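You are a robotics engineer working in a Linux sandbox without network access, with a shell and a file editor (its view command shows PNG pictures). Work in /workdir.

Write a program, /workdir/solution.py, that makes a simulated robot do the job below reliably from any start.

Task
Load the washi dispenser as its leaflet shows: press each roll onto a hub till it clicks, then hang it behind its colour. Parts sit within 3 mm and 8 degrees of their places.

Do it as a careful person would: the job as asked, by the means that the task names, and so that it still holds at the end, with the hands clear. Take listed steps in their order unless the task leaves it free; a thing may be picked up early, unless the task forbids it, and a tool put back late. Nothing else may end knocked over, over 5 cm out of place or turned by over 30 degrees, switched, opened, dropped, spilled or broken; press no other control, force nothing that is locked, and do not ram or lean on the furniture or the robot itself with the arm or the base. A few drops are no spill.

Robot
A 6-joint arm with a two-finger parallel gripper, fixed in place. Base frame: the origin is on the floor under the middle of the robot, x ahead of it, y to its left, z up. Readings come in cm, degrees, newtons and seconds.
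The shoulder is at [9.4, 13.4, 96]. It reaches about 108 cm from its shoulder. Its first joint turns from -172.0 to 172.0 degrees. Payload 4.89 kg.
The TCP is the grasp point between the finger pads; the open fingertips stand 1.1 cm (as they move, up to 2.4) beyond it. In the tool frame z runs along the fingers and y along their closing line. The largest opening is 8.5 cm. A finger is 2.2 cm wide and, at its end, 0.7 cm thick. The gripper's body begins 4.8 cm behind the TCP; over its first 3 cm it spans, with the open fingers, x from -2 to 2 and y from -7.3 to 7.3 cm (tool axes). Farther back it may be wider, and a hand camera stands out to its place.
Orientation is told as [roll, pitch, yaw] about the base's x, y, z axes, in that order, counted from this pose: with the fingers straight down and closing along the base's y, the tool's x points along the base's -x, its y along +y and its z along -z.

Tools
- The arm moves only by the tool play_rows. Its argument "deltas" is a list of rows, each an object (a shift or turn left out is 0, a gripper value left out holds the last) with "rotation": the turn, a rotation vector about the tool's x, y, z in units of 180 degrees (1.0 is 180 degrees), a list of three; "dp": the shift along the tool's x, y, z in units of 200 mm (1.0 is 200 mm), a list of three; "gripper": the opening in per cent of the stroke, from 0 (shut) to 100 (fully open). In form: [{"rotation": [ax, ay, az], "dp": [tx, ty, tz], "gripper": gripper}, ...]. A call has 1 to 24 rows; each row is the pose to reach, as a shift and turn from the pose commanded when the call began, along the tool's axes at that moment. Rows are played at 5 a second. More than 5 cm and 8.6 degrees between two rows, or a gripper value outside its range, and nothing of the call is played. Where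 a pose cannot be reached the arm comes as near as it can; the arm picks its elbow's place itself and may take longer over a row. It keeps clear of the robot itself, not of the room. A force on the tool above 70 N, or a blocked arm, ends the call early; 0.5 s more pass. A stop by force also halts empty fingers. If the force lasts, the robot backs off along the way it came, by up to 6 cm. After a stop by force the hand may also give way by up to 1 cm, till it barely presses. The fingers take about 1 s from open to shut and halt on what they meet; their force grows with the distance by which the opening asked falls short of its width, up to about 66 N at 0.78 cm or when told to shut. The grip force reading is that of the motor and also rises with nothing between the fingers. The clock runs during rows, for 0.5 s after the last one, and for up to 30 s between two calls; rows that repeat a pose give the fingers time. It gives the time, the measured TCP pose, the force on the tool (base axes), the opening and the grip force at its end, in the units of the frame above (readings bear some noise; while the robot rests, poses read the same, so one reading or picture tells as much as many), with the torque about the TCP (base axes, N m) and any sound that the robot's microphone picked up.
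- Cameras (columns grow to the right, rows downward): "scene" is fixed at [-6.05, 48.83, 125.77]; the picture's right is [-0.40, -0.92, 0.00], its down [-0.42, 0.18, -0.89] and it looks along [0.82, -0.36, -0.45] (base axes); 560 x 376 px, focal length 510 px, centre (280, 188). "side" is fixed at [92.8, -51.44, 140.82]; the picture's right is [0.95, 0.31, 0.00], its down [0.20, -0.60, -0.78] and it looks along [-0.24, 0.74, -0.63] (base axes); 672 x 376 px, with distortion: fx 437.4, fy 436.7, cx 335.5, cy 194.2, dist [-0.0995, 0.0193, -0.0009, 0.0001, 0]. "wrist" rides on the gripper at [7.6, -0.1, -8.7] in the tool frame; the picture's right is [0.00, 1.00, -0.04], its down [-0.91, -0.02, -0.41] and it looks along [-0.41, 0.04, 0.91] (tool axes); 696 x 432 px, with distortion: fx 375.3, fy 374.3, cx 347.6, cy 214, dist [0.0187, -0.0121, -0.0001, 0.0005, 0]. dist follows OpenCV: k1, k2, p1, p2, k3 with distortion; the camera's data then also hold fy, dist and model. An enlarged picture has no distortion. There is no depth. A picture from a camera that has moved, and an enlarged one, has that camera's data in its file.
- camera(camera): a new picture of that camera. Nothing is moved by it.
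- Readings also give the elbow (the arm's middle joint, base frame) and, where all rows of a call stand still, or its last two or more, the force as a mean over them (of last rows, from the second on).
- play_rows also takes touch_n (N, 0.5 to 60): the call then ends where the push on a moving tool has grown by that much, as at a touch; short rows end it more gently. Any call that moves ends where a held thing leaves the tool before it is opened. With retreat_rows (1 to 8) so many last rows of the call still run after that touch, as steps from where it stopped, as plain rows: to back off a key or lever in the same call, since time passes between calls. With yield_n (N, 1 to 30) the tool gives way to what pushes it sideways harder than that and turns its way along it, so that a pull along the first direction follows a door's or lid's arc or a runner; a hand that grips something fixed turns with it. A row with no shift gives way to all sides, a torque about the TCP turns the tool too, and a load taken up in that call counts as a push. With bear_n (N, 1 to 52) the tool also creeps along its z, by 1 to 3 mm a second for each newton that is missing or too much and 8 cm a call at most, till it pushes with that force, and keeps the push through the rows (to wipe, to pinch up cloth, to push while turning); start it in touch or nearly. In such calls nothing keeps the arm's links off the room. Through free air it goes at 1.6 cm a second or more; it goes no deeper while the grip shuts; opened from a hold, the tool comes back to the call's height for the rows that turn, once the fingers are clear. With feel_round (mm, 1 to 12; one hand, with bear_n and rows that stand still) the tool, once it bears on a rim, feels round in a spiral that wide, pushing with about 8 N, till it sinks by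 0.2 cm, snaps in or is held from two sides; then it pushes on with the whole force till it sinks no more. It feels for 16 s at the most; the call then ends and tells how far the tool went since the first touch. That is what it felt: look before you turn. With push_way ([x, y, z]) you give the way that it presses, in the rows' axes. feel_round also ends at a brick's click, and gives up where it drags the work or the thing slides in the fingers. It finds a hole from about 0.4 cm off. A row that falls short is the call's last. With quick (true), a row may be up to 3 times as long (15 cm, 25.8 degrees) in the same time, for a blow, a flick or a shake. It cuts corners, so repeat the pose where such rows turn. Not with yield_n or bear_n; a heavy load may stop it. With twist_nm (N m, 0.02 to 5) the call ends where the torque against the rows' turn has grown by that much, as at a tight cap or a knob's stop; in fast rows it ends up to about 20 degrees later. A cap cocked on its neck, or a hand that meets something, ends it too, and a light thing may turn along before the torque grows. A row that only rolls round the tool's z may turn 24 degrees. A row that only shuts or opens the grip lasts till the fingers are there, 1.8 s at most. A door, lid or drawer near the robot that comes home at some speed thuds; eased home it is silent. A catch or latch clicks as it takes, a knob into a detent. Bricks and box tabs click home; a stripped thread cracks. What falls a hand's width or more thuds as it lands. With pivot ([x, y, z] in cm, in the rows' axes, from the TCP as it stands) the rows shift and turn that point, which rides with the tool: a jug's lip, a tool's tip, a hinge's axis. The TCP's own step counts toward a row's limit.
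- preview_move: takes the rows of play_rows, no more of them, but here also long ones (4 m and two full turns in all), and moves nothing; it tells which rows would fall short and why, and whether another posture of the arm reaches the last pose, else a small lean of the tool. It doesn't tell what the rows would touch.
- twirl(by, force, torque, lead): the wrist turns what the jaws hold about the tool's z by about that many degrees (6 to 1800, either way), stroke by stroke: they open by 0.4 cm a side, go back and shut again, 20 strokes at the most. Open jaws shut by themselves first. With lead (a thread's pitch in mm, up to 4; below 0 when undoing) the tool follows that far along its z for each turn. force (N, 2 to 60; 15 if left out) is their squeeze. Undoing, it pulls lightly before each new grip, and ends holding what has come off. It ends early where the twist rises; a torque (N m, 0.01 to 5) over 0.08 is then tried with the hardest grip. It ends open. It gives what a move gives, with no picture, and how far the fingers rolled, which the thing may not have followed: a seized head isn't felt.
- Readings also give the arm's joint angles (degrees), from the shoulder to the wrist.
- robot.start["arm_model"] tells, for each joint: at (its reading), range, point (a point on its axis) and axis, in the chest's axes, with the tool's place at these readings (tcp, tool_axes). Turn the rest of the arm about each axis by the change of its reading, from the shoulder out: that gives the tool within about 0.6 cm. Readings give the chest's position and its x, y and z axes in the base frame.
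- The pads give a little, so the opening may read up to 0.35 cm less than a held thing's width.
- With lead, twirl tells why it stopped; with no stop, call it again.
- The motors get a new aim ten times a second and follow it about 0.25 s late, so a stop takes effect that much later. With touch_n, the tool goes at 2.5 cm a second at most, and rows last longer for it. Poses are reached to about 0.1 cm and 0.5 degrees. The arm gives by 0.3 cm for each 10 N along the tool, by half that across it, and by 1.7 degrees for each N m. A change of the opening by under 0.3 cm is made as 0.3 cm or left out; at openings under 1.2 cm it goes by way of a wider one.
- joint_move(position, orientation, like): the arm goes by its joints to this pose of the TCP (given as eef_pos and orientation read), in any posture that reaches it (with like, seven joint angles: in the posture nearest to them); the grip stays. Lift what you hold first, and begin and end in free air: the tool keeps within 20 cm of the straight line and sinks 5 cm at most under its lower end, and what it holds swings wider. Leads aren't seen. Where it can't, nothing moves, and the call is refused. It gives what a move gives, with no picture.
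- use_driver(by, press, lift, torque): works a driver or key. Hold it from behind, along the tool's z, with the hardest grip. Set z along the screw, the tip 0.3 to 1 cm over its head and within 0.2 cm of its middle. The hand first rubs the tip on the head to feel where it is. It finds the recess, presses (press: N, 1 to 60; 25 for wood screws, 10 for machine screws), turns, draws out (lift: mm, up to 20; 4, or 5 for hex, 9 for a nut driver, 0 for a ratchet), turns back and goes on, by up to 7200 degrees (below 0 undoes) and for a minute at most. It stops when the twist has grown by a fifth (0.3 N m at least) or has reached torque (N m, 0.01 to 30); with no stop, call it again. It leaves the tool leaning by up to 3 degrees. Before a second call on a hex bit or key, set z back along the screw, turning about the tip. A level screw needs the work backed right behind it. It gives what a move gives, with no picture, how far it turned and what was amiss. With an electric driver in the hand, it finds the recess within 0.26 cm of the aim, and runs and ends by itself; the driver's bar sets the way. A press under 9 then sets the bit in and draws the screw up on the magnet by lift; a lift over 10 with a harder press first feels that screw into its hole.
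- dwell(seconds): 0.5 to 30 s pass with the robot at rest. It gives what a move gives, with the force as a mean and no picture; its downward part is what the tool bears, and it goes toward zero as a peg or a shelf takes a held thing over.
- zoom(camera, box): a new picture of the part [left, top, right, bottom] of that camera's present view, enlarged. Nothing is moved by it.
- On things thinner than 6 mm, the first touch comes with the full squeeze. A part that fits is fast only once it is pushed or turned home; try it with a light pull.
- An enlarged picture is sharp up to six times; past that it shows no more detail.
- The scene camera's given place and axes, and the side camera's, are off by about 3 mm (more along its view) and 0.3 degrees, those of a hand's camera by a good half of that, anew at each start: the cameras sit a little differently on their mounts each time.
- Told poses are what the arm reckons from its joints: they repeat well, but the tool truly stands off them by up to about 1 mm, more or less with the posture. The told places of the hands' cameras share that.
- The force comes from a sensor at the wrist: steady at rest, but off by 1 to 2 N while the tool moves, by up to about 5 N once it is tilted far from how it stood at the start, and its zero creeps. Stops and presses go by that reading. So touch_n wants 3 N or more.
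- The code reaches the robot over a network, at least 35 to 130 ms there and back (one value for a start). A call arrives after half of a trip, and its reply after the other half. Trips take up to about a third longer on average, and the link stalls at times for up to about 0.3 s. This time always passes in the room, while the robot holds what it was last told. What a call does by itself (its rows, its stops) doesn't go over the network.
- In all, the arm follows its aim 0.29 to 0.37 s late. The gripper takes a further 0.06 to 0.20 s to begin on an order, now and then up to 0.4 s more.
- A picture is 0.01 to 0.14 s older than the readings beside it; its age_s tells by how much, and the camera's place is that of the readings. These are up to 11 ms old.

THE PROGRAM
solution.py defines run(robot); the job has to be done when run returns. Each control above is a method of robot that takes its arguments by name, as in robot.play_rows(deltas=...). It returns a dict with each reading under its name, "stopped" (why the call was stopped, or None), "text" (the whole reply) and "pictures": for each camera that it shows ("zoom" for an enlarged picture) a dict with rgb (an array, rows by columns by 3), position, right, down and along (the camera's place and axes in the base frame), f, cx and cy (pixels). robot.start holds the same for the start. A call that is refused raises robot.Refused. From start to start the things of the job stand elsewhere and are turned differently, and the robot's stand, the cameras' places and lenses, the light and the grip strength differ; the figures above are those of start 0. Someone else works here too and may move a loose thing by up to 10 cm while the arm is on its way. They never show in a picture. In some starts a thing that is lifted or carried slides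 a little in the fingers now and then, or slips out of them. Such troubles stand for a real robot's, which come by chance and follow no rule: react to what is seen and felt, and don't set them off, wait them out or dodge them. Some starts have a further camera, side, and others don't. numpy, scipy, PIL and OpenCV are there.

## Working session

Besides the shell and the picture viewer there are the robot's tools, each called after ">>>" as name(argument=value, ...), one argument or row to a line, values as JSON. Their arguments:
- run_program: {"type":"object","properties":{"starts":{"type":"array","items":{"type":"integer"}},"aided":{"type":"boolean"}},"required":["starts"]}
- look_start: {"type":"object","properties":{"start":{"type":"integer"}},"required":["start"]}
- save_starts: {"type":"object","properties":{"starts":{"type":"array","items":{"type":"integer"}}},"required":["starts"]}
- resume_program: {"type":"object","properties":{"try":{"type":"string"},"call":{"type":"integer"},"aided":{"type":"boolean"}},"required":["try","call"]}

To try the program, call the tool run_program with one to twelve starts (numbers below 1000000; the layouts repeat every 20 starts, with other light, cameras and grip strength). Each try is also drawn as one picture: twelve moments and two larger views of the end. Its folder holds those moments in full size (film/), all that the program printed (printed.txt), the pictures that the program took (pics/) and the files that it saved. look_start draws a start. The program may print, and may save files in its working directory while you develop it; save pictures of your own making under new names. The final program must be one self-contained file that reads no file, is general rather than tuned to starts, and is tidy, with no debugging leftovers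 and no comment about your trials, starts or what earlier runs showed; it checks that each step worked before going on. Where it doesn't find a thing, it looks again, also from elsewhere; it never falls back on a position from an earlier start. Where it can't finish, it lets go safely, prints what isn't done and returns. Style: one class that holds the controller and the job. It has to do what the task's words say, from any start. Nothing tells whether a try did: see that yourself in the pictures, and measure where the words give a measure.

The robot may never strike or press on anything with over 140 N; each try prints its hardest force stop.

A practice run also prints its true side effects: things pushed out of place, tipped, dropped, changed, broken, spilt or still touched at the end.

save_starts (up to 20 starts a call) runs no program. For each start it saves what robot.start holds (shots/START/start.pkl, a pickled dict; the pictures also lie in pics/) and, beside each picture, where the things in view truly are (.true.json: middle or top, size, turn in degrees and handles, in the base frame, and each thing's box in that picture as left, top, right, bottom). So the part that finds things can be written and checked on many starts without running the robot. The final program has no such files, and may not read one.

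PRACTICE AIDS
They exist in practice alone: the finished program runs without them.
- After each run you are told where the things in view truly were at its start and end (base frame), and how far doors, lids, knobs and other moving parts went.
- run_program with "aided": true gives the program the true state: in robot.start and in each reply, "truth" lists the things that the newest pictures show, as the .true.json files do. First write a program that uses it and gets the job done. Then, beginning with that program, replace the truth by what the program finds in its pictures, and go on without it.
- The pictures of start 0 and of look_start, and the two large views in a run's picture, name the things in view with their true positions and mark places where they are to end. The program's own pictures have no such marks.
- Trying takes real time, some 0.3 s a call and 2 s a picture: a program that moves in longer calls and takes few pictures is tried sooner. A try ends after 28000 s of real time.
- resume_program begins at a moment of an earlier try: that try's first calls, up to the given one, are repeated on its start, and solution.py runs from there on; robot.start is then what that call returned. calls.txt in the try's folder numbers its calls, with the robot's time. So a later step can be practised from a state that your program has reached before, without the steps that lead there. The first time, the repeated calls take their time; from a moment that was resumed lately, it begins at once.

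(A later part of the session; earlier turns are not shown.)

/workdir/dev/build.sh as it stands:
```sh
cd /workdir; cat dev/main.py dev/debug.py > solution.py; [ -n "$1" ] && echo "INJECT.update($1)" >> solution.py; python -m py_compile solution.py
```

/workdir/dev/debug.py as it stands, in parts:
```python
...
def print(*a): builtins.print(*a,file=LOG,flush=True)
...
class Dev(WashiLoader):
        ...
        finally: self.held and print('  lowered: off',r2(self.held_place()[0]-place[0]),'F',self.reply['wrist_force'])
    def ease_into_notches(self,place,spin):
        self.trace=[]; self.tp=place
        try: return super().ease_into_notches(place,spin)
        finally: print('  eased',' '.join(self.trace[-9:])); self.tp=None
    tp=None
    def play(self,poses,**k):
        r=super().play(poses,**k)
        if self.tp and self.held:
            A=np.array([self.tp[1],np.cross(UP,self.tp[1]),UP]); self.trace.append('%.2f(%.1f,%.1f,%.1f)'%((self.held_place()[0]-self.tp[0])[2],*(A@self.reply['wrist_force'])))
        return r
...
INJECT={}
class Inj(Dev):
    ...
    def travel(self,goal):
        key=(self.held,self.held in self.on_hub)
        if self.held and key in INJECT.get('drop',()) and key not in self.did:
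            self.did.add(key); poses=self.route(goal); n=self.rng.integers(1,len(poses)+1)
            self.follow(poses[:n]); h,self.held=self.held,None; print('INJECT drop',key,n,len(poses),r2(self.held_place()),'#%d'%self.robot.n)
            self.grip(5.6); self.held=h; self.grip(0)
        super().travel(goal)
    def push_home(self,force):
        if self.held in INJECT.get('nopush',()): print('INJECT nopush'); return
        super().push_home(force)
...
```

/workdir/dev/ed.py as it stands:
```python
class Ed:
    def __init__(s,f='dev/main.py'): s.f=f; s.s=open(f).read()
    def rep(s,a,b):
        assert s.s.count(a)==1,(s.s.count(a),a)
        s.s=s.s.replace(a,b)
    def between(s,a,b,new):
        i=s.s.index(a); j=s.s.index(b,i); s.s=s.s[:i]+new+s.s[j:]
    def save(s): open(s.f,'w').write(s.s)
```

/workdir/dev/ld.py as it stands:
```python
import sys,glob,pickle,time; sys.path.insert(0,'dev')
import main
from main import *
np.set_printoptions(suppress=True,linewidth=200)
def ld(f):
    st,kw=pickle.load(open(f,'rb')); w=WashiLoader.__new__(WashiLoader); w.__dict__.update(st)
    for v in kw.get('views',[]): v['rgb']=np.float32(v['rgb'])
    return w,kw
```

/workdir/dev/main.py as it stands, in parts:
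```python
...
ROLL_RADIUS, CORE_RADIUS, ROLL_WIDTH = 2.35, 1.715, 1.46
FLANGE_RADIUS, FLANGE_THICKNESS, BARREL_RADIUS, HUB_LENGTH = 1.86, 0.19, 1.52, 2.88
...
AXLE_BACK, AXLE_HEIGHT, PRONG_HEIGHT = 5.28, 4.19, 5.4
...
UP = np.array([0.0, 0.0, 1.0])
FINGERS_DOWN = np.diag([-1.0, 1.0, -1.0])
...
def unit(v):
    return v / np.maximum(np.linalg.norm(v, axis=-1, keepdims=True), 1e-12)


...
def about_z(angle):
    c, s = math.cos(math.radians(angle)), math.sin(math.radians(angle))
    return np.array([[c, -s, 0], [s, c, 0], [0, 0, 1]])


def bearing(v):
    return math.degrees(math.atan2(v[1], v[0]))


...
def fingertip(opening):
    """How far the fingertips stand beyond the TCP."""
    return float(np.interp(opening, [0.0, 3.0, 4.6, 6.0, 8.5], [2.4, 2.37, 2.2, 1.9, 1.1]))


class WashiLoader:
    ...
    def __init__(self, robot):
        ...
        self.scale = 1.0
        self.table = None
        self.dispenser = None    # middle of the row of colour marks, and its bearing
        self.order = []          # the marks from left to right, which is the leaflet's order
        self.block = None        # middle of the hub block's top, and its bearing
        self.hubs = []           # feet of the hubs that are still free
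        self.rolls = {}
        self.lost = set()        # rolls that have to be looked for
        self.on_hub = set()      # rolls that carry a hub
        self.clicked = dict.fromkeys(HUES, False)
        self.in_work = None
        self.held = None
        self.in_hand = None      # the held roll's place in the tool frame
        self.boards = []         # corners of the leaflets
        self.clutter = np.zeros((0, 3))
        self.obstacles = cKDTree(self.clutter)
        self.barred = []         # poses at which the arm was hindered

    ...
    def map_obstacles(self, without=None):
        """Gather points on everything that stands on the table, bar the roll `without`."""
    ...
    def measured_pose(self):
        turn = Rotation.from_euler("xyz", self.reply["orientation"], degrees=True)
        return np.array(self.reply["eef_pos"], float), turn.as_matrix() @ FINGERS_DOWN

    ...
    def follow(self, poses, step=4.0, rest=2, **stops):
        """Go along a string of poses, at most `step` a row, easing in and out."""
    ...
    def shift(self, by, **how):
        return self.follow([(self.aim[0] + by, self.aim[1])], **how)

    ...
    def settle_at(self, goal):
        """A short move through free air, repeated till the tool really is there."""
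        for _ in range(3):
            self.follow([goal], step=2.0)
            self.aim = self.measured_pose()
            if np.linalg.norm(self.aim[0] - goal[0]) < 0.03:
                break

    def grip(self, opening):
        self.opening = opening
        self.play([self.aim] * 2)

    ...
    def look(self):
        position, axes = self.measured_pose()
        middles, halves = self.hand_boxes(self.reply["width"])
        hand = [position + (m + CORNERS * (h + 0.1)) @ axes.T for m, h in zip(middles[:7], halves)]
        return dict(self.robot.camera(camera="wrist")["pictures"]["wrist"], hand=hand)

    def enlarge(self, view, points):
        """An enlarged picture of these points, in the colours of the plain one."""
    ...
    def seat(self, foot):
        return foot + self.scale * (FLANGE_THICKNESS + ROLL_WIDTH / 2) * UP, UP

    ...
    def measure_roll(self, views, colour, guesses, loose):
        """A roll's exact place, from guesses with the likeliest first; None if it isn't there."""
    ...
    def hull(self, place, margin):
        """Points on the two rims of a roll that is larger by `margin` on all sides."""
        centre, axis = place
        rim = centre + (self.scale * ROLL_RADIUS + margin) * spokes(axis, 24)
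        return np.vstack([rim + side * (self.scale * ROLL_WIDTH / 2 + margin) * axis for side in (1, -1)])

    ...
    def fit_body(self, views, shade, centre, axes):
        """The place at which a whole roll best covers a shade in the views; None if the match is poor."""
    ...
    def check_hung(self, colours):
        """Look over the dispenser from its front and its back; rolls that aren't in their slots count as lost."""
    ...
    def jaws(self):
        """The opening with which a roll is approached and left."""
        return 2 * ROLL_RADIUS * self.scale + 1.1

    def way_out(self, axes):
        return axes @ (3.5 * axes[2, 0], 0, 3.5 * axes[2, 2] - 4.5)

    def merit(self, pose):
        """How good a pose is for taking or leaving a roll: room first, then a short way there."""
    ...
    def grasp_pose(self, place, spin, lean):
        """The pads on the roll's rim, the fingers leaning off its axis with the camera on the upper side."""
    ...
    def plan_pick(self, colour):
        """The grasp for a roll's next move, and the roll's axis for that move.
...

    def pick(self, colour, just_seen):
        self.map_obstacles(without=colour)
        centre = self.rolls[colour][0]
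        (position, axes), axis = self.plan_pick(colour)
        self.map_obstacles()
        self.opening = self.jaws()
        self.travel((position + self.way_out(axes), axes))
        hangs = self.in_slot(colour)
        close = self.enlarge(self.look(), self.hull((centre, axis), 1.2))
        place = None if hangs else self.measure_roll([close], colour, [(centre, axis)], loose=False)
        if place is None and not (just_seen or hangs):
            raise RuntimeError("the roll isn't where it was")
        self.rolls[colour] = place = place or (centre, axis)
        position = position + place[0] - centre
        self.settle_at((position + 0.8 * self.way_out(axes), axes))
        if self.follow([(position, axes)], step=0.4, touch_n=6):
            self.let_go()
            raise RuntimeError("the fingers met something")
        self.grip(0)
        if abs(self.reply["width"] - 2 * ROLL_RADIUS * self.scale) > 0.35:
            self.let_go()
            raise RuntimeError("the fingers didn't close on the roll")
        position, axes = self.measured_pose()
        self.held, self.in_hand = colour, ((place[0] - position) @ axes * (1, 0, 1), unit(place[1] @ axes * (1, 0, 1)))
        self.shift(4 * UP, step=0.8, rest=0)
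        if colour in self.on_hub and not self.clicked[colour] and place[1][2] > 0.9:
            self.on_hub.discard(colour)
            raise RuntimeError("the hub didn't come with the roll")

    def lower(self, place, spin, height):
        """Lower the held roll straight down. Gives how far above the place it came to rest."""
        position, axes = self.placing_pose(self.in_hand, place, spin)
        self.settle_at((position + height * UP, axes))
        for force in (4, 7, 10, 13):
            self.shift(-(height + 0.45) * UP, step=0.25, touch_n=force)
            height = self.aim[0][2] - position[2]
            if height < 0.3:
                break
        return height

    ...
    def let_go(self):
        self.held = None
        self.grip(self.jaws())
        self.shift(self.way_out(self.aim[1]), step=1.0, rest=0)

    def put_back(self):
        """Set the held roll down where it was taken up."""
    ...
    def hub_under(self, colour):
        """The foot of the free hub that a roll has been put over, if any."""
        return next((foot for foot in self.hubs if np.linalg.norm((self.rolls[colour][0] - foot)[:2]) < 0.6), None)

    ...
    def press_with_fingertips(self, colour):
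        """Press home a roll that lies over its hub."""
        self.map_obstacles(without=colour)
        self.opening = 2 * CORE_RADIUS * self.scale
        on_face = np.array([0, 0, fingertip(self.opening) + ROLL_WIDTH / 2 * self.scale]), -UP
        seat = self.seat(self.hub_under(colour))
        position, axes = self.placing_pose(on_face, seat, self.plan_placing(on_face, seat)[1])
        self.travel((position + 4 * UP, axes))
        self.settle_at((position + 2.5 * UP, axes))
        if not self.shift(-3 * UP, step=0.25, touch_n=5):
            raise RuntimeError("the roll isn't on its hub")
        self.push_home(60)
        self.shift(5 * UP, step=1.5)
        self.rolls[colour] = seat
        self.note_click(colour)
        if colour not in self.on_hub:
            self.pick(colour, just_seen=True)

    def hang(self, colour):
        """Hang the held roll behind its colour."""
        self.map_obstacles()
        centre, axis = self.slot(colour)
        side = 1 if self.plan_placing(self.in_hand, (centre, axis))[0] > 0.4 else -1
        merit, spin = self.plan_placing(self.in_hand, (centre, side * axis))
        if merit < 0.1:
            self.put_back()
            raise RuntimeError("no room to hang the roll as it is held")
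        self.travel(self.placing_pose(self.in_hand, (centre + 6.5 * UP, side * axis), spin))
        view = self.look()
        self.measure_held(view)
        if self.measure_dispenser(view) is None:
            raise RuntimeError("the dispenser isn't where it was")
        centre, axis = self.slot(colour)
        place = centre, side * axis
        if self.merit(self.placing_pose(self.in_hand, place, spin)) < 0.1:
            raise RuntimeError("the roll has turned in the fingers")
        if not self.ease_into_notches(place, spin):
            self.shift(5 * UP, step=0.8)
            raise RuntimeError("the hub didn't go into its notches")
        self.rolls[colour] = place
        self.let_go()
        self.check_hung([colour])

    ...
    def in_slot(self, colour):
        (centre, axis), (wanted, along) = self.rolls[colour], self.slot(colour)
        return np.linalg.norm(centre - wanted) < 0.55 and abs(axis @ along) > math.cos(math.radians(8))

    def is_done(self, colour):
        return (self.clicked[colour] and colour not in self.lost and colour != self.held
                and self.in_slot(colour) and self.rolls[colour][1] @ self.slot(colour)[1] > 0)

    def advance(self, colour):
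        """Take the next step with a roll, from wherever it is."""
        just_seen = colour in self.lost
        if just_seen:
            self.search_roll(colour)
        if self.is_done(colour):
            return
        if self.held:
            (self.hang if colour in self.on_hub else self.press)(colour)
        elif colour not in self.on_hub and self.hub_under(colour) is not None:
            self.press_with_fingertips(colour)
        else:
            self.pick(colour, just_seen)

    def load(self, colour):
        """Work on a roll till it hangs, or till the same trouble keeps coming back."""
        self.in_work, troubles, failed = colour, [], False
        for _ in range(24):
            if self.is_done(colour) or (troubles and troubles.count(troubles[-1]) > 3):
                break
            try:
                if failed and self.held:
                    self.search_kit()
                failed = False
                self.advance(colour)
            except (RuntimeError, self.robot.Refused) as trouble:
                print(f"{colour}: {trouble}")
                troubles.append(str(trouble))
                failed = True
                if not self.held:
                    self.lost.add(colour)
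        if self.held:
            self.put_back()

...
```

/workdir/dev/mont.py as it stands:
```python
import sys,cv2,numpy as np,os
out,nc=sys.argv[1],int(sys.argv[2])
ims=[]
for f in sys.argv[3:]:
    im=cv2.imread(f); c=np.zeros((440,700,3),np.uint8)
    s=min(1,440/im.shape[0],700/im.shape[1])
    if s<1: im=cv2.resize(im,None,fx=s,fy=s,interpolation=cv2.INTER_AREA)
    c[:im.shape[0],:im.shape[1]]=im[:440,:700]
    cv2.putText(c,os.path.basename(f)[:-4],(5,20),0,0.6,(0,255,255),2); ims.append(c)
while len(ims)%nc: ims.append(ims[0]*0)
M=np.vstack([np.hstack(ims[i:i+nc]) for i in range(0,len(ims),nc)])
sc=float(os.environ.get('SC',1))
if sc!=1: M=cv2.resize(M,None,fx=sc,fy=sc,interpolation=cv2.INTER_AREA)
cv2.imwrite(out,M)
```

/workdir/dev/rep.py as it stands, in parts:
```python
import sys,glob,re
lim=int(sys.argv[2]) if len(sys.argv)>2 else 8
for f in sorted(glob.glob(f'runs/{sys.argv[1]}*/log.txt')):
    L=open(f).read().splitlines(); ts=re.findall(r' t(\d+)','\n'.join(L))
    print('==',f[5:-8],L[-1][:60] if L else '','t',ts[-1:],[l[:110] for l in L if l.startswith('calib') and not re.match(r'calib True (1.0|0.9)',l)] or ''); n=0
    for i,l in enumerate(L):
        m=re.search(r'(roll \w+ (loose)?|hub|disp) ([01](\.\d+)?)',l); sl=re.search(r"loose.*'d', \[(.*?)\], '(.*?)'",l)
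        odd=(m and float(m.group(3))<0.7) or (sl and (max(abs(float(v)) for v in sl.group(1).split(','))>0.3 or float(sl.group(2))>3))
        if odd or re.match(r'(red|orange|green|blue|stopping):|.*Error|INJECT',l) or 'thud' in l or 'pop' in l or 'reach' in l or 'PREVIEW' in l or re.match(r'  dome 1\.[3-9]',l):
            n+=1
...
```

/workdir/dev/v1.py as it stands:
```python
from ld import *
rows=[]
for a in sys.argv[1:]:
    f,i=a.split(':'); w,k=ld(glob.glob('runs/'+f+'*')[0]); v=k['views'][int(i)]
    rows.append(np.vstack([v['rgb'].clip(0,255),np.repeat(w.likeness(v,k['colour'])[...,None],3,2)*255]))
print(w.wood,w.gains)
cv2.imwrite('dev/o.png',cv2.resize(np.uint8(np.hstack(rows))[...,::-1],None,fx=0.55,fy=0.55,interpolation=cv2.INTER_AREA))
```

>>> run_program(
  starts=[1,8,9,10],
  aided=true,
)

```text
start 1: the program ran to its end; ended at 616 s after 470 calls; force stops 0; side effects: none; picture: runs/020_start1/film.png
truly, at the start (base frame, cm): washi dispenser middle [69.6, -18.9, 75.9], turned -59.0 degrees; tape hub middle [43.0, -4.7, 75.9], turned -147.0 degrees; tape hub middle [50.5, -1.9, 75.9], turned 17.0 degrees; tape hub middle [45.8, -12.2, 75.9], turned 72.0 degrees; tape hub middle [53.3, -9.4, 75.9], turned -74.0 degrees; red washi roll middle [83.4, -29.0, 73.9], turned 83.0 degrees; orange washi roll middle [79.1, -45.9, 73.9], turned -124.0 degrees; green washi roll middle [74.6, -38.0, 73.9], turned 69.0 degrees; blue washi roll middle [87.5, -35.0, 73.9], turned -51.0 degrees; hub block middle [48.2, -7.1, 74.1], turned -70.0 degrees; locking collar middle [35.9, 17.9, 73.7], turned -28.0 degrees
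truly, at the end (base frame, cm): washi dispenser middle [69.6, -18.9, 75.9], turned -59.0 degrees; tape hub middle [73.0, -22.2, 77.4], turned 31.0 degrees; tape hub middle [71.4, -19.6, 77.4], turned 31.0 degrees; tape hub middle [68.3, -14.3, 77.4], turned -150.0 degrees; tape hub middle [69.8, -16.9, 77.4], turned 31.0 degrees; red washi roll middle [68.3, -14.3, 77.4], turned -150.0 degrees; orange washi roll middle [69.8, -16.9, 77.4], turned 31.0 degrees; green washi roll middle [71.4, -19.6, 77.4], turned 31.0 degrees; blue washi roll middle [73.0, -22.2, 77.4], turned -149.0 degrees; dispenser leaflet middle [95.2, -7.8, 86.7], turned -32.0 degrees; hub block middle [48.2, -7.1, 74.1], turned -70.0 degrees

start 8: the program ran to its end; ended at 1033 s after 755 calls; force stops 0; side effects: washi roll1 was dropped, not set down; picture: runs/020_start8/film.png
truly, at the start (base frame, cm): washi dispenser middle [74.0, 4.3, 74.9], turned -89.0 degrees; tape hub middle [54.7, 21.8, 74.9], turned 64.0 degrees; tape hub middle [58.1, 29.0, 74.9], turned -122.0 degrees; tape hub middle [61.9, 18.4, 74.9], turned 86.0 degrees; tape hub middle [65.3, 25.6, 74.9], turned -163.0 degrees; red washi roll middle [79.2, -16.9, 73.0], turned 81.0 degrees; orange washi roll middle [93.7, -13.9, 73.0], turned 123.0 degrees; green washi roll middle [86.5, -13.8, 73.0], turned 137.0 degrees; blue washi roll middle [85.1, -1.1, 73.0], turned 55.0 degrees; hub block middle [60.0, 23.7, 73.2], turned -25.0 degrees; letter o block middle [54.4, 40.3, 73.8], turned -22.0 degrees; letter v block middle [42.6, 42.6, 73.8], turned 11.0 degrees; locking collar middle [34.0, 33.9, 72.8], turned -27.0 degrees; letter r block middle [50.0, 47.0, 73.8], turned 9.0 degrees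; type holder middle [28.1, 47.4, 73.6], turned -3.0 degrees
truly, at the end (base frame, cm): washi dispenser middle [74.0, 4.3, 74.9], turned -89.0 degrees; tape hub middle [54.7, 21.8, 74.9], turned 65.0 degrees; tape hub middle [75.3, -0.4, 76.5], turned -179.0 degrees; tape hub middle [72.1, 7.8, 76.0], turned 54.0 degrees; tape hub middle [75.3, 2.7, 76.5], turned 1.0 degrees; red washi roll middle [72.1, 7.8, 76.0], turned 57.0 degrees; orange washi roll middle [54.7, 21.8, 74.9], turned 129.0 degrees; green washi roll middle [75.3, 2.7, 76.5], turned -179.0 degrees; blue washi roll middle [75.3, -0.4, 76.5], turned -179.0 degrees; dispenser leaflet middle [96.3, 13.2, 85.0], turned -44.0 degrees; hub block middle [60.0, 23.7, 73.2], turned -25.0 degrees

start 9: the program ran to its end; ended at 790 s after 594 calls; force stops 0; side effects: none; picture: runs/020_start9/film.png
truly, at the start (base frame, cm): washi dispenser middle [64.3, 10.4, 75.8], turned -87.0 degrees; tape hub middle [51.6, 37.4, 75.8], turned 106.0 degrees; tape hub middle [59.4, 40.1, 75.8], turned 164.0 degrees; tape hub middle [54.3, 29.6, 75.8], turned -154.0 degrees; tape hub middle [62.2, 32.3, 75.8], turned -77.0 degrees; red washi roll middle [95.6, 3.5, 73.8], turned -169.0 degrees; orange washi roll middle [76.3, -0.7, 73.8], turned 166.0 degrees; green washi roll middle [86.6, 11.8, 73.8], turned -46.0 degrees; blue washi roll middle [80.8, 23.0, 73.8], turned -15.0 degrees; hub block middle [56.9, 34.8, 73.9], turned -71.0 degrees; letter o block middle [37.7, 52.1, 74.4], turned -63.0 degrees; locking collar middle [24.3, 44.4, 73.5], turned -31.0 degrees; dispenser leaflet middle [84.6, 43.9, 86.5], turned -45.0 degrees
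truly, at the end (base frame, cm): washi dispenser middle [64.3, 10.4, 75.8], turned -87.0 degrees; tape hub middle [65.9, 5.7, 77.4], turned -177.0 degrees; tape hub middle [65.7, 8.9, 77.4], turned -177.0 degrees; tape hub middle [65.5, 12.1, 77.4], turned 3.0 degrees; tape hub middle [65.3, 15.3, 77.4], turned -177.0 degrees; red washi roll middle [65.3, 15.3, 77.4], turned 3.0 degrees; orange washi roll middle [65.5, 12.1, 77.4], turned 3.0 degrees; green washi roll middle [65.7, 8.9, 77.4], turned 3.0 degrees; blue washi roll middle [65.9, 5.7, 77.4], turned 3.0 degrees; hub block middle [56.9, 34.1, 73.9], turned -69.0 degrees; dispenser leaflet middle [84.6, 43.9, 86.5], turned -45.0 degrees

start 10: the program ran to its end; ended at 683 s after 527 calls; force stops 0; side effects: none; picture: runs/020_start10/film.png
truly, at the start (base frame, cm): washi dispenser middle [57.2, -4.8, 76.3], turned 61.0 degrees; tape hub middle [47.0, 13.4, 76.3], turned -6.0 degrees; tape hub middle [53.6, 18.0, 76.3], turned -98.0 degrees; tape hub middle [51.5, 6.8, 76.3], turned 153.0 degrees; tape hub middle [58.2, 11.3, 76.3], turned -97.0 degrees; red washi roll middle [77.8, -0.6, 74.4], turned 112.0 degrees; orange washi roll middle [87.3, -10.0, 74.4], turned 174.0 degrees; green washi roll middle [74.4, -25.1, 74.4], turned 141.0 degrees; blue washi roll middle [71.5, -10.3, 74.4], turned 154.0 degrees; letter o block middle [34.4, 35.1, 75.1], turned -43.0 degrees; hub block middle [52.6, 12.4, 74.5], turned -56.0 degrees; locking collar middle [20.7, 36.6, 74.1], turned -30.0 degrees; letter r block middle [33.8, 52.9, 75.0], turned -41.0 degrees; letter v block middle [24.0, 51.4, 75.0], turned -94.0 degrees; dispenser leaflet middle [77.2, 30.5, 86.0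], turned -25.0 degrees
truly, at the end (base frame, cm): washi dispenser middle [57.2, -4.8, 76.3], turned 62.0 degrees; tape hub middle [56.9, -2.8, 77.9], turned 152.0 degrees; tape hub middle [55.5, -5.5, 77.9], turned 151.0 degrees; tape hub middle [58.4, -0.1, 77.9], turned -28.0 degrees; tape hub middle [53.9, -8.3, 77.9], turned 151.0 degrees; red washi roll middle [53.9, -8.3, 77.9], turned -29.0 degrees; orange washi roll middle [55.5, -5.5, 77.9], turned 151.0 degrees; green washi roll middle [56.9, -2.8, 77.9], turned -28.0 degrees; blue washi roll middle [58.4, -0.1, 77.9], turned -28.0 degrees; hub block middle [52.6, 12.4, 74.5], turned -56.0 degrees; dispenser leaflet middle [77.2, 30.5, 86.0], turned -25.0 degrees
```

```bash
cd /workdir; python dev/rep.py 020 24 | cut -c1-125; grep -h dome runs/020*/log.txt | tr -d '\n'; python dev/mont.py dev/o.png 2 $(ls runs/020_start8/film/* | tail -2)
```

```text
== 020_start1 all four rolls are hung t ['552'] 
   15 INJECT nopush
   21 INJECT drop (red, True) 36 36 [[68.21, -14.34, 83.85], [0.52, -0.86, 0.0]] #132
   22 red: the roll slipped from the fingers
   24 dome 1.85
   25 d14 roll red loose 0.59 None true [68.3, -14.3, 77.4]
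   29 INJECT drop (orange, False) 7 22 [[72.28, -36.13, 83.46], [0.0, 0.0, 1.0]] #172
   30 #173 t222 [heard: thud] F [0.8, -0.7, 0.1] w 5.64
   31 orange: the roll slipped from the fingers
   62 INJECT drop (green, True) 17 35 [[60.13, -9.75, 91.54], [0.23, -0.76, 0.61]] #317
   63 #318 t414 [heard: thud] F [-2.5, -0.8, 0.4] w 5.6
   64 green: the roll slipped from the fingers
   83 INJECT nopush
== 020_start10 all four rolls are hung t ['610'] 
   15 INJECT nopush
   21 INJECT drop (red, True) 15 28 [[56.32, 0.85, 87.05], [-0.27, 0.87, 0.42]] #133
   22 #134 t166 [heard: thud] F [0.0, 0.7, 0.8] w 5.6
   23 red: the roll slipped from the fingers
   26 d14 roll red loose 0.71 ([48.44, 0.62, 75.1], d, [0.03, -0.03, 0.01], 5.1) true [48.3, 0.7, 75.1]
   30 d16 roll red loose 1.0 ([53.93, -8.41, 84.3], d, [0.02, 0.0, 0.01], 5.6) true [53.9, -8.3, 84.2]
   38 INJECT drop (orange, False) 18 21 [[57.35, 14.91, 87.59], [-0.0, -0.01, 1.0]] #218
   39 #219 t284 [heard: thud] F [0.5, 0.3, 0.5] w 5.6
   40 orange: the roll slipped from the fingers
   71 INJECT drop (green, True) 16 34 [[52.31, 5.91, 83.54], [-0.69, 0.55, 0.46]] #363
   72 green: the roll slipped from the fingers
   75 d37 roll green loose 0.71 ([46.9, 1.5, 75.14], d, [0.04, 0.04, 0.04], 3.6) true [46.8, 1.5, 75.1]
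   79 d39 roll green loose 0.84 ([56.94, -2.94, 84.73], d, [0.03, -0.01, 0.47], 0.5) true [56.9, -2.9, 84.7]
   91 INJECT nopush
== 020_start8 not done: the rolls red, orange are not hung t ['1018'] 
   10 red: the fingers didnt close on the roll
   20 INJECT nopush
   26 INJECT drop (red, True) 39 42 [[74.59, 9.47, 82.98], [-0.16, -0.99, -0.01]] #176
   27 red: the roll slipped from the fingers
   29 dome 1.32
   30 d17 roll red loose 0.61 ([72.1, 7.79, 76.07], d, [0.02, -0.01, 0.03], 1.8) true [72.1, 7.8, 76.0]
   32 red: no free grasp
   35 d19 roll red loose 0.63 ([72.14, 7.79, 76.02], d, [0.06, -0.02, -0.02], 1.7) true [72.1, 7.8, 76.0]
   37 red: no free grasp
   40 d21 roll red loose 0.65 ([72.13, 7.75, 76.05], d, [0.06, -0.02, -0.0], 1.5) true [72.1, 7.8, 76.0]
   42 red: no free grasp
   45 d23 roll red loose 0.65 ([72.13, 7.77, 76.05], d, [0.05, -0.02, -0.0], 2.0) true [72.1, 7.8, 76.0]
   47 red: no free grasp
   51 INJECT drop (orange, False) 25 31 [[54.63, 21.74, 86.92], [-0.0, 0.0, 1.0]] #289
   52 #290 t392 [heard: thud] F [-0.5, 0.2, 0.2] w 5.62
   53 orange: the roll slipped from the fingers
   59 orange: no free grasp
   64 orange: no free grasp
   69 orange: no free grasp
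   74 orange: no free grasp
   86 INJECT drop (green, True) 23 27 [[75.26, 2.76, 91.15], [0.01, -1.0, 0.01]] #444
   87 #445 t613 [heard: thud] F [-1.1, -0.5, 0.4] w 5.62
   88 green: the roll slipped from the fingers
   91 d38 roll green loose 0.48 None true [75.3, 2.7, 76.5]
== 020_start9 all four rolls are hung t ['729'] 
   15 INJECT nopush
   19 INJECT drop (red, True) 14 27 [[64.28, 23.93, 83.08], [-0.48, -0.76, 0.45]] #122
   20 red: the roll slipped from the fingers
   34 orange: the fingers didnt close on the roll
   40 INJECT drop (orange, False) 16 17 [[54.16, 29.32, 87.89], [0.0, -0.0, 1.0]] #239
   41 orange: the roll slipped from the fingers
   46 d26 roll orange 0.26 None true [54.3, 28.4, 76.5]
   48 orange: the fingers met something
   50 d28 roll orange loose 0.92 ([54.44, 28.26, 76.58], d, [-0.02, 0.03, 0.09], 3.2) true [54.4, 28.3, 76.5]
   79 INJECT drop (green, True) 24 31 [[64.59, 14.85, 86.88], [-0.24, -0.97, 0.03]] #447
   80 green: the roll slipped from the fingers
   99 INJECT nopush
  dome 1.85  dome 3.59  dome 1.01  dome 1.18  dome 1.32  dome 1.29  dome 1.28  dome 1.24  dome 3.94  dome 4.01  dome 3.81  dome 1.13  dome 1.30  dome 1.29  dome 1.27  dome 1.28  dome 3.94  dome 4.05  dome 3.98  dome 3.99  dome 2.55  dome 3.79
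```

View /workdir/dev/o.png

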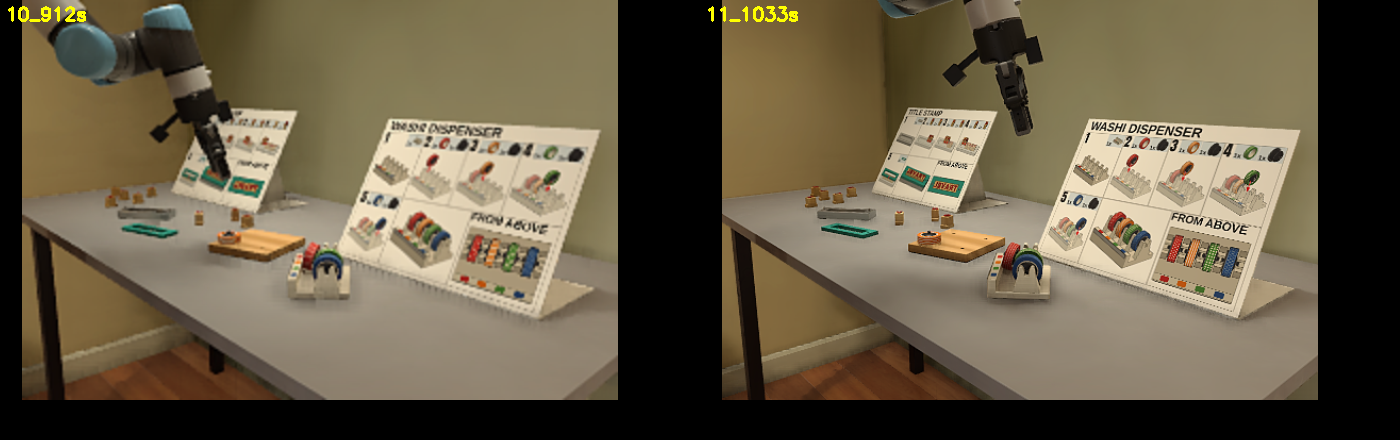

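```bash
cd /workdir; sed -n 28,31p runs/020_start8/log.txt | cut -c1-170; python dev/v1.py 020_start8/d16:0 020_start8/d16:1 020_start8/d16:2; cat > dev/t8.py <<'E'
from ld import *
w,k=ld(glob.glob('runs/020_start8/d18*')[0]); w.clutter=np.zeros((0,3)); w.reply={'width':5.8,'joint angles':np.zeros(7)}
w.map_obstacles('red'); place=w.rolls['red']; print(place)
for side in (1,-1):
    print(side,[(lean,round(max(w.merit(w.grasp_pose((place[0],side*place[1]),spin,lean)) for spin in range(0,360,10)),2).item()) for lean in range(0,91,15)])
E
python dev/t8.py
```

```text
red: the roll slipped from the fingers
  d16 body red [0.46, -0.38] ([[72.08, 7.8, 76.04], [0.94, -0.19, -0.3]], 'd', [0.26, -0.07, 1.13], '107.2') true [72.1, 7.8, 76.0] 106
  dome 1.32
  d17 roll red loose 0.61 ([72.1, 7.79, 76.07], 'd', [0.02, -0.01, 0.03], '1.8') true [72.1, 7.8, 76.0]
0.436303973197937 [0.913242  1.05      1.0491803]
(array([72.10487485,  7.7879552 , 76.06960525]), array([ 0.94274471, -0.19973184, -0.26709473]))Traceback (most recent call last):
  File "/workdir/dev/t8.py", line 5, in <module>
    print(side,[(lean,round(max(w.merit(w.grasp_pose((place[0],side*place[1]),spin,lean)) for spin in range(0,360,10)),2).item()) for lean in range(0,91,15)])
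                      ^^^^^^^^^^^^^^^^^^^^^^^^^^^^^^^^^^^^^^^^^^^^^^^^^^^^^^^^^^^^^^^^^^^^^^^^^^^^^^^^^^^^^^^^^^^^^^^^^^^^^^^^
AttributeError: 'float' object has no attribute 'item'
```

View /workdir/dev/o.png

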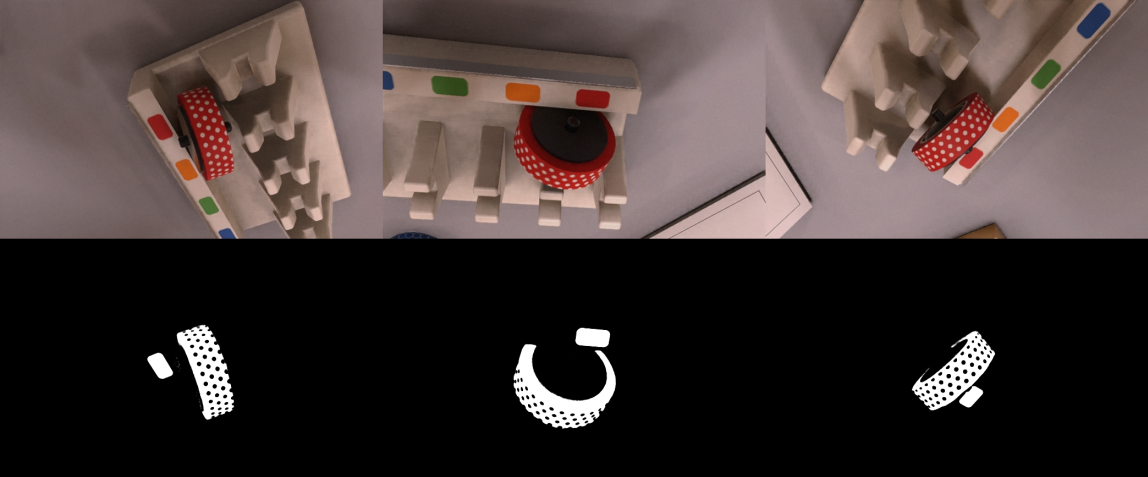

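```bash
cd /workdir; sed -i 's/round(max(w.merit/round(float(max(w.merit/; s/range(0,360,10)),2).item())/range(0,360,10))),2))/' dev/t8.py; cat >> dev/t8.py <<'E'
for side in (1,-1):
  for back in (0,0.4,0.8):
    out=[]
    for lean in (60,75,90):
        ps=[w.grasp_pose((place[0],side*place[1]),spin,lean) for spin in range(0,360,10)]
        out.append(round(float(max(w.merit((p-back*a[:,2],a)) for p,a in ps)),2))
    print(side,back,out)
E
python dev/t8.py
```

```text
(array([72.10487485,  7.7879552 , 76.06960525]), array([ 0.94274471, -0.19973184, -0.26709473]))
1 [(0, -inf), (15, -inf), (30, -inf), (45, -1.31), (60, -0.84), (75, -0.74), (90, -0.51)]
-1 [(0, -2.61), (15, -0.75), (30, -0.42), (45, -0.46), (60, -0.32), (75, -0.29), (90, -0.51)]
1 0 [-0.84, -0.74, -0.51]
1 0.4 [-0.84, -0.46, -0.41]
1 0.8 [-0.84, -0.46, -0.38]
-1 0 [-0.32, -0.29, -0.51]
-1 0.4 [-0.21, -0.09, -0.41]
-1 0.8 [0.04, -0.0, -0.38]
```

```bash
cd /workdir; python - <<'E'
import sys; sys.path.insert(0,'dev')
from ed import Ed
e=Ed()
e.rep("""        self.on_hub = set()""","""        self.fallen = set()      # rolls that slipped and have not been taken up since
        self.on_hub = set()""")
e.rep("""                self.held = None
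                raise RuntimeError("the roll slipped""","""                self.fallen.add(self.held)
                self.held = None
                raise RuntimeError("the roll slipped""")
e.rep("""        self.shift(4 * UP, step=0.8, rest=0)
""","""        self.fallen.discard(colour)
        self.shift(4 * UP, step=0.8, rest=0)
""")
e.rep("colour not in self.lost and colour != self.held","colour not in self.lost | self.fallen | {self.held}")
e.rep("""    def hang(self, colour):""","""    def pinch_home(self, colour):
        \"\"\"Click a hanging roll back onto its hub, by pinching it against the flange above the uprights.\"\"\"
        (centre, axis), s = self.rolls[colour], self.scale
        if not self.in_slot(colour):
            raise RuntimeError("the roll has come off its hub")
        self.map_obstacles()
        self.opening = s * (ROLL_WIDTH + FLANGE_THICKNESS) + 0.55
        height = fingertip(self.opening) + s * (PRONG_HEIGHT - AXLE_HEIGHT) + 0.2
        position = centre - s * FLANGE_THICKNESS / 2 * axis + height * UP
        axes = max((about_z(bearing(axis) + turn) @ FINGERS_DOWN for turn in (-90, 90)),
                   key=lambda option: self.merit((position + 3 * UP, option)))
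        self.travel((position + 5 * UP, axes))
        self.settle_at((position + 1.6 * UP, axes))
        self.follow([(position, axes)], step=0.1, touch_n=4)
        self.grip(s * (ROLL_WIDTH + FLANGE_THICKNESS) - 0.3)
        self.grip(s * (ROLL_WIDTH + FLANGE_THICKNESS) + 0.55)
        self.shift(5 * UP, step=0.8)
        if not self.clicked[colour]:
            raise RuntimeError("the roll is loose on its hub")
        self.check_hung([colour])

    def hang(self, colour):""")
e.rep("""        elif colour not in self.on_hub and self.hub_under""","""        elif colour in self.on_hub and not self.clicked[colour]:
            self.pinch_home(colour)
        elif colour not in self.on_hub and self.hub_under""")
e.save()
d=Ed('dev/debug.py')
d.rep("""    def push_home(self,force):""","""    def ease_into_notches(self,place,spin):
        if self.held in INJECT.get('pop',()) and self.held not in self.did:
            self.did.add(self.held); print('INJECT pop'); ok=super().ease_into_notches(place,spin); home=self.aim
            for k in (0.2,0.3,0.4):
                if self.clicked[self.held]: self.play([(home[0]+k*place[1]-(0.7+k)*UP,home[1])]*2)
                if self.clicked[self.held]: self.play([home]*2)
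            return ok
        return super().ease_into_notches(place,spin)
    def push_home(self,force):""")
d.save()
E
sh dev/build.sh "pop=['red','orange','blue']"
```

```text
(no output)
```

>>> run_program(
  starts=[11],
  aided=true,
)

```text
start 11: the program ran to its end; ended at 900 s after 693 calls; force stops 0; side effects: none; picture: runs/021_start11/film.png
truly, at the start (base frame, cm): washi dispenser middle [79.8, -8.0, 75.0], turned -14.0 degrees; tape hub middle [63.3, 8.4, 75.0], turned -120.0 degrees; tape hub middle [70.1, 12.3, 75.0], turned 178.0 degrees; tape hub middle [67.2, 1.6, 75.0], turned -76.0 degrees; tape hub middle [73.9, 5.5, 75.0], turned -75.0 degrees; red washi roll middle [101.5, -23.1, 73.2], turned 127.0 degrees; orange washi roll middle [91.0, -18.4, 73.2], turned -49.0 degrees; green washi roll middle [82.9, -26.8, 73.2], turned -143.0 degrees; blue washi roll middle [93.7, -31.6, 73.2], turned 148.0 degrees; hub block middle [68.6, 6.9, 73.3], turned -60.0 degrees; locking collar middle [43.6, 27.5, 72.9], turned -86.0 degrees; letter o block middle [51.0, 34.6, 73.8], turned -54.0 degrees; letter r block middle [47.9, 40.9, 73.9], turned -64.0 degrees
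truly, at the end (base frame, cm): washi dispenser middle [79.8, -8.4, 75.0], turned -16.0 degrees; tape hub middle [78.7, -6.8, 76.5], turned 74.0 degrees; tape hub middle [81.6, -7.6, 76.5], turned -106.0 degrees; tape hub middle [75.7, -6.0, 76.5], turned -106.0 degrees; tape hub middle [84.5, -8.4, 76.5], turned -106.0 degrees; red washi roll middle [75.7, -6.0, 76.5], turned -106.0 degrees; orange washi roll middle [78.7, -6.8, 76.5], turned -106.0 degrees; green washi roll middle [81.6, -7.6, 76.5], turned 74.0 degrees; blue washi roll middle [84.5, -8.4, 76.5], turned 74.0 degrees; hub block middle [68.8, 7.0, 73.3], turned -61.0 degrees; dispenser leaflet middle [98.0, 12.7, 86.7], turned -53.0 degrees
```

```bash
cd /workdir; grep -E "heard|PICK|INJECT|^[a-z]+:|all four|not done" runs/021_start11/log.txt | cut -c1-100
```

```text
PICK red #82 t89
   #105 t128 ['heard: snap'] stopped in row 16: TOUCH F [0.0, 1.3, -0.3] w 4.4
PICK red #109 t133
INJECT pop
   #144 t185 ['heard: pop']  F [-5.2, 3.4, 16.8] w 4.4
   #163 t210 ['heard: snap']  F [-0.3, 0.6, 1.0] w 1.57
PICK orange #173 t219
   #194 t246 ['heard: snap'] stopped in row 16: TOUCH F [0.1, 0.1, -0.2] w 4.45
PICK orange #198 t252
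INJECT pop
   #232 t304 ['heard: pop']  F [-3.2, 3.0, 14.1] w 4.45
   #251 t328 ['heard: snap']  F [-0.1, -0.5, 0.9] w 1.57
PICK green #261 t337
   #288 t372 ['heard: snap'] stopped in row 8: TOUCH; F [-0.2, -0.3, 0.2] w 4.45
PICK green #292 t377
PICK green #330 t428
   #340 t445 ['heard: pop']  F [-0.9, 0.9, 2.0] w 4.35
green: can't make out the roll in the fingers
green: can't make out the roll in the fingers
green: the hub didn't go into its notches
green: the hub didn't go into its notches
green: can't make out the roll in the fingers
green: the hub didn't go into its notches
green: can't make out the roll in the fingers
PICK blue #507 t663
   #528 t690 ['heard: snap'] stopped in row 16: TOUCH F [0.1, -0.7, 0.3] w 4.45
PICK blue #532 t695
INJECT pop
   #565 t740 ['heard: pop']  F [-0.9, 0.3, 12.7] w 4.4
   #566 t742 ['heard: snap']  F [-0.4, -0.7, 0.7] w 5.57
PICK blue #575 t752
   #634 t828 ['heard: snap']  F [-0.8, 0.1, 0.4] w 1.57
PICK green #644 t838
all four rolls are hung
```

```bash
cd /workdir; cat > dev/t9.py <<'E'
from ld import *
for r in sorted(glob.glob('runs/019*')+glob.glob('runs/020*')+glob.glob('runs/017*')):
    ys=[]
    for f in sorted(glob.glob(r+'/d*_hub.pkl')+glob.glob(r+'/d*_disp.pkl')):
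        st,k=pickle.load(open(f,'rb'))
        if st['held']: ys.append('%.2f'%st['in_hand'][0][1])
    print(r[5:],*ys[:9])
E
python dev/t9.py; du -sh runs | tail -1; df -h . | tail -1
```

```text
017_start11 -0.01 -0.01 0.01 -0.03 -0.03 0.01 -0.01 -0.01 -0.01
017_start14 0.01 0.02 0.04 0.05 0.03 0.01 0.01 0.05 0.03
017_start3 -0.00 -0.01 -0.02 -0.02 -0.04 -0.01 -0.05 -0.05 -0.01
017_start4
017_start5 -0.01 -0.01 -0.01 -0.05 -0.01 -0.00 -0.01 -0.02
017_start7 0.05 -0.01 -0.00 -0.00 0.02 0.02 0.01 -0.01
019_start0 -0.03 0.03 0.04 0.00 0.01 0.01 0.00 0.02
019_start1 -0.01 0.00 -0.01 -0.03 0.00 0.00 -0.01 -0.01 0.01
019_start11 0.01 0.04 0.04 0.06 0.06 0.06 0.05 0.00 0.04
019_start4 0.00 0.03 -0.02 -0.02 -0.02 -0.00 -0.00 0.02
020_start1 0.01 0.02 -0.02 0.01 -0.01 0.00 0.01
020_start10 -0.04 -0.02 -0.01 -0.00 -0.06 -0.02 -0.03 -0.05
020_start8 -0.02 -0.01 -0.01 -0.01
020_start9 -0.01 -0.01 -0.03 -0.01 -0.03 -0.02 -0.04 -0.01
5.6G	runs
/dev/vda        252G  7.2G   75G   9% /
```

```bash
cd /workdir; python - <<'E'
import sys; sys.path.insert(0,'dev')
from ed import Ed
e=Ed()
e.between("    def pick(self","    def lower(","""    def sight_roll(self, colour):
        \"\"\"From just over a roll, refine its place. Tells whether it was made out.\"\"\"
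        centre, axis = self.rolls[colour]
        close = self.enlarge(self.look(), self.hull((centre, axis), 1.2))
        if self.in_slot(colour):
            place, across = self.fit_body([close], colour, centre, [axis]), self.aim[1][:, 1]
            place = place and (centre + across * ((place[0] - centre) @ across), axis)
        else:
            place = self.measure_roll([close], colour, [(centre, axis)], loose=False)
        self.rolls[colour] = place or (centre, axis)
        return place is not None

    def pick(self, colour, just_seen):
        \"\"\"Take a roll by its rim and lift it.\"\"\"
        self.map_obstacles(without=colour)
        centre = self.rolls[colour][0]
        (position, axes), axis = self.plan_pick(colour)
        self.rolls[colour] = centre, axis
        self.map_obstacles()
        self.opening = self.jaws()
        self.travel((position + self.way_out(axes), axes))
        if not self.sight_roll(colour) and not just_seen:
            raise RuntimeError("the roll isn't where it was")
        position = position + self.rolls[colour][0] - centre
        self.settle_at((position + 0.8 * self.way_out(axes), axes))
        try:
            self.close_on(colour, (position, axes))
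        except RuntimeError:
            self.let_go()
            raise
        (position, axes), (centre, axis) = self.measured_pose(), self.rolls[colour]
        self.held, self.in_hand = colour, ((centre - position) @ axes * (1, 0, 1), unit(axis @ axes * (1, 0, 1)))
        self.fallen.discard(colour)
        self.shift(4 * UP, step=0.6, rest=0)
        if self.is_loose(colour) and axis[2] > 0.9:
            self.on_hub.discard(colour)
            raise RuntimeError("the hub didn't come with the roll")

    def close_on(self, colour, pose):
        \"\"\"Feel the way to a grasp, and shut the fingers gently.\"\"\"
        if self.follow([pose], step=0.4, touch_n=6):
            raise RuntimeError("the fingers met something")
        diameter = 2 * ROLL_RADIUS * self.scale
        if colour in self.on_hub:
            self.aim = self.measured_pose()
            self.settle_at(pose)
            for gap in (0.35, 0.0):
                self.grip(diameter + gap)
        self.grip(0)
        if abs(self.reply["width"] - diameter) > 0.35:
            raise RuntimeError("the fingers didn't close on the roll")
        if self.is_loose(colour):
            raise RuntimeError("the roll sprang loose on its hub")

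""")
e.rep("""        seat = self.seat(self.hub_under(colour))
""","""        seat = self.rolls[colour] if colour in self.on_hub else self.seat(self.hub_under(colour))
""")
e.rep("""        if not self.in_slot(colour):
            raise RuntimeError("the roll has come off its hub")
""","")
e.between("        if self.held:\n            (self.hang","    def load(","""        if self.held and self.is_loose(colour):
            self.put_back()
        elif self.held:
            (self.hang if colour in self.on_hub else self.press)(colour)
        elif self.is_loose(colour) and self.in_slot(colour):
            self.pinch_home(colour)
        elif self.is_loose(colour) and self.rolls[colour][1][2] < 0.99:
            raise RuntimeError("the roll has come off its hub")
        elif self.is_loose(colour) or (colour not in self.on_hub and self.hub_under(colour) is not None):
            self.press_with_fingertips(colour)
        else:
            self.pick(colour, just_seen)

""")
e.rep("""    def is_done(self""","""    def is_loose(self, colour):
        return colour in self.on_hub and not self.clicked[colour]

    def is_done(self""")
e.save()
E
sh dev/build.sh; rm -rf runs/013*/d*.pkl runs/009*/d*.pkl
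```

```text
(no output)
```

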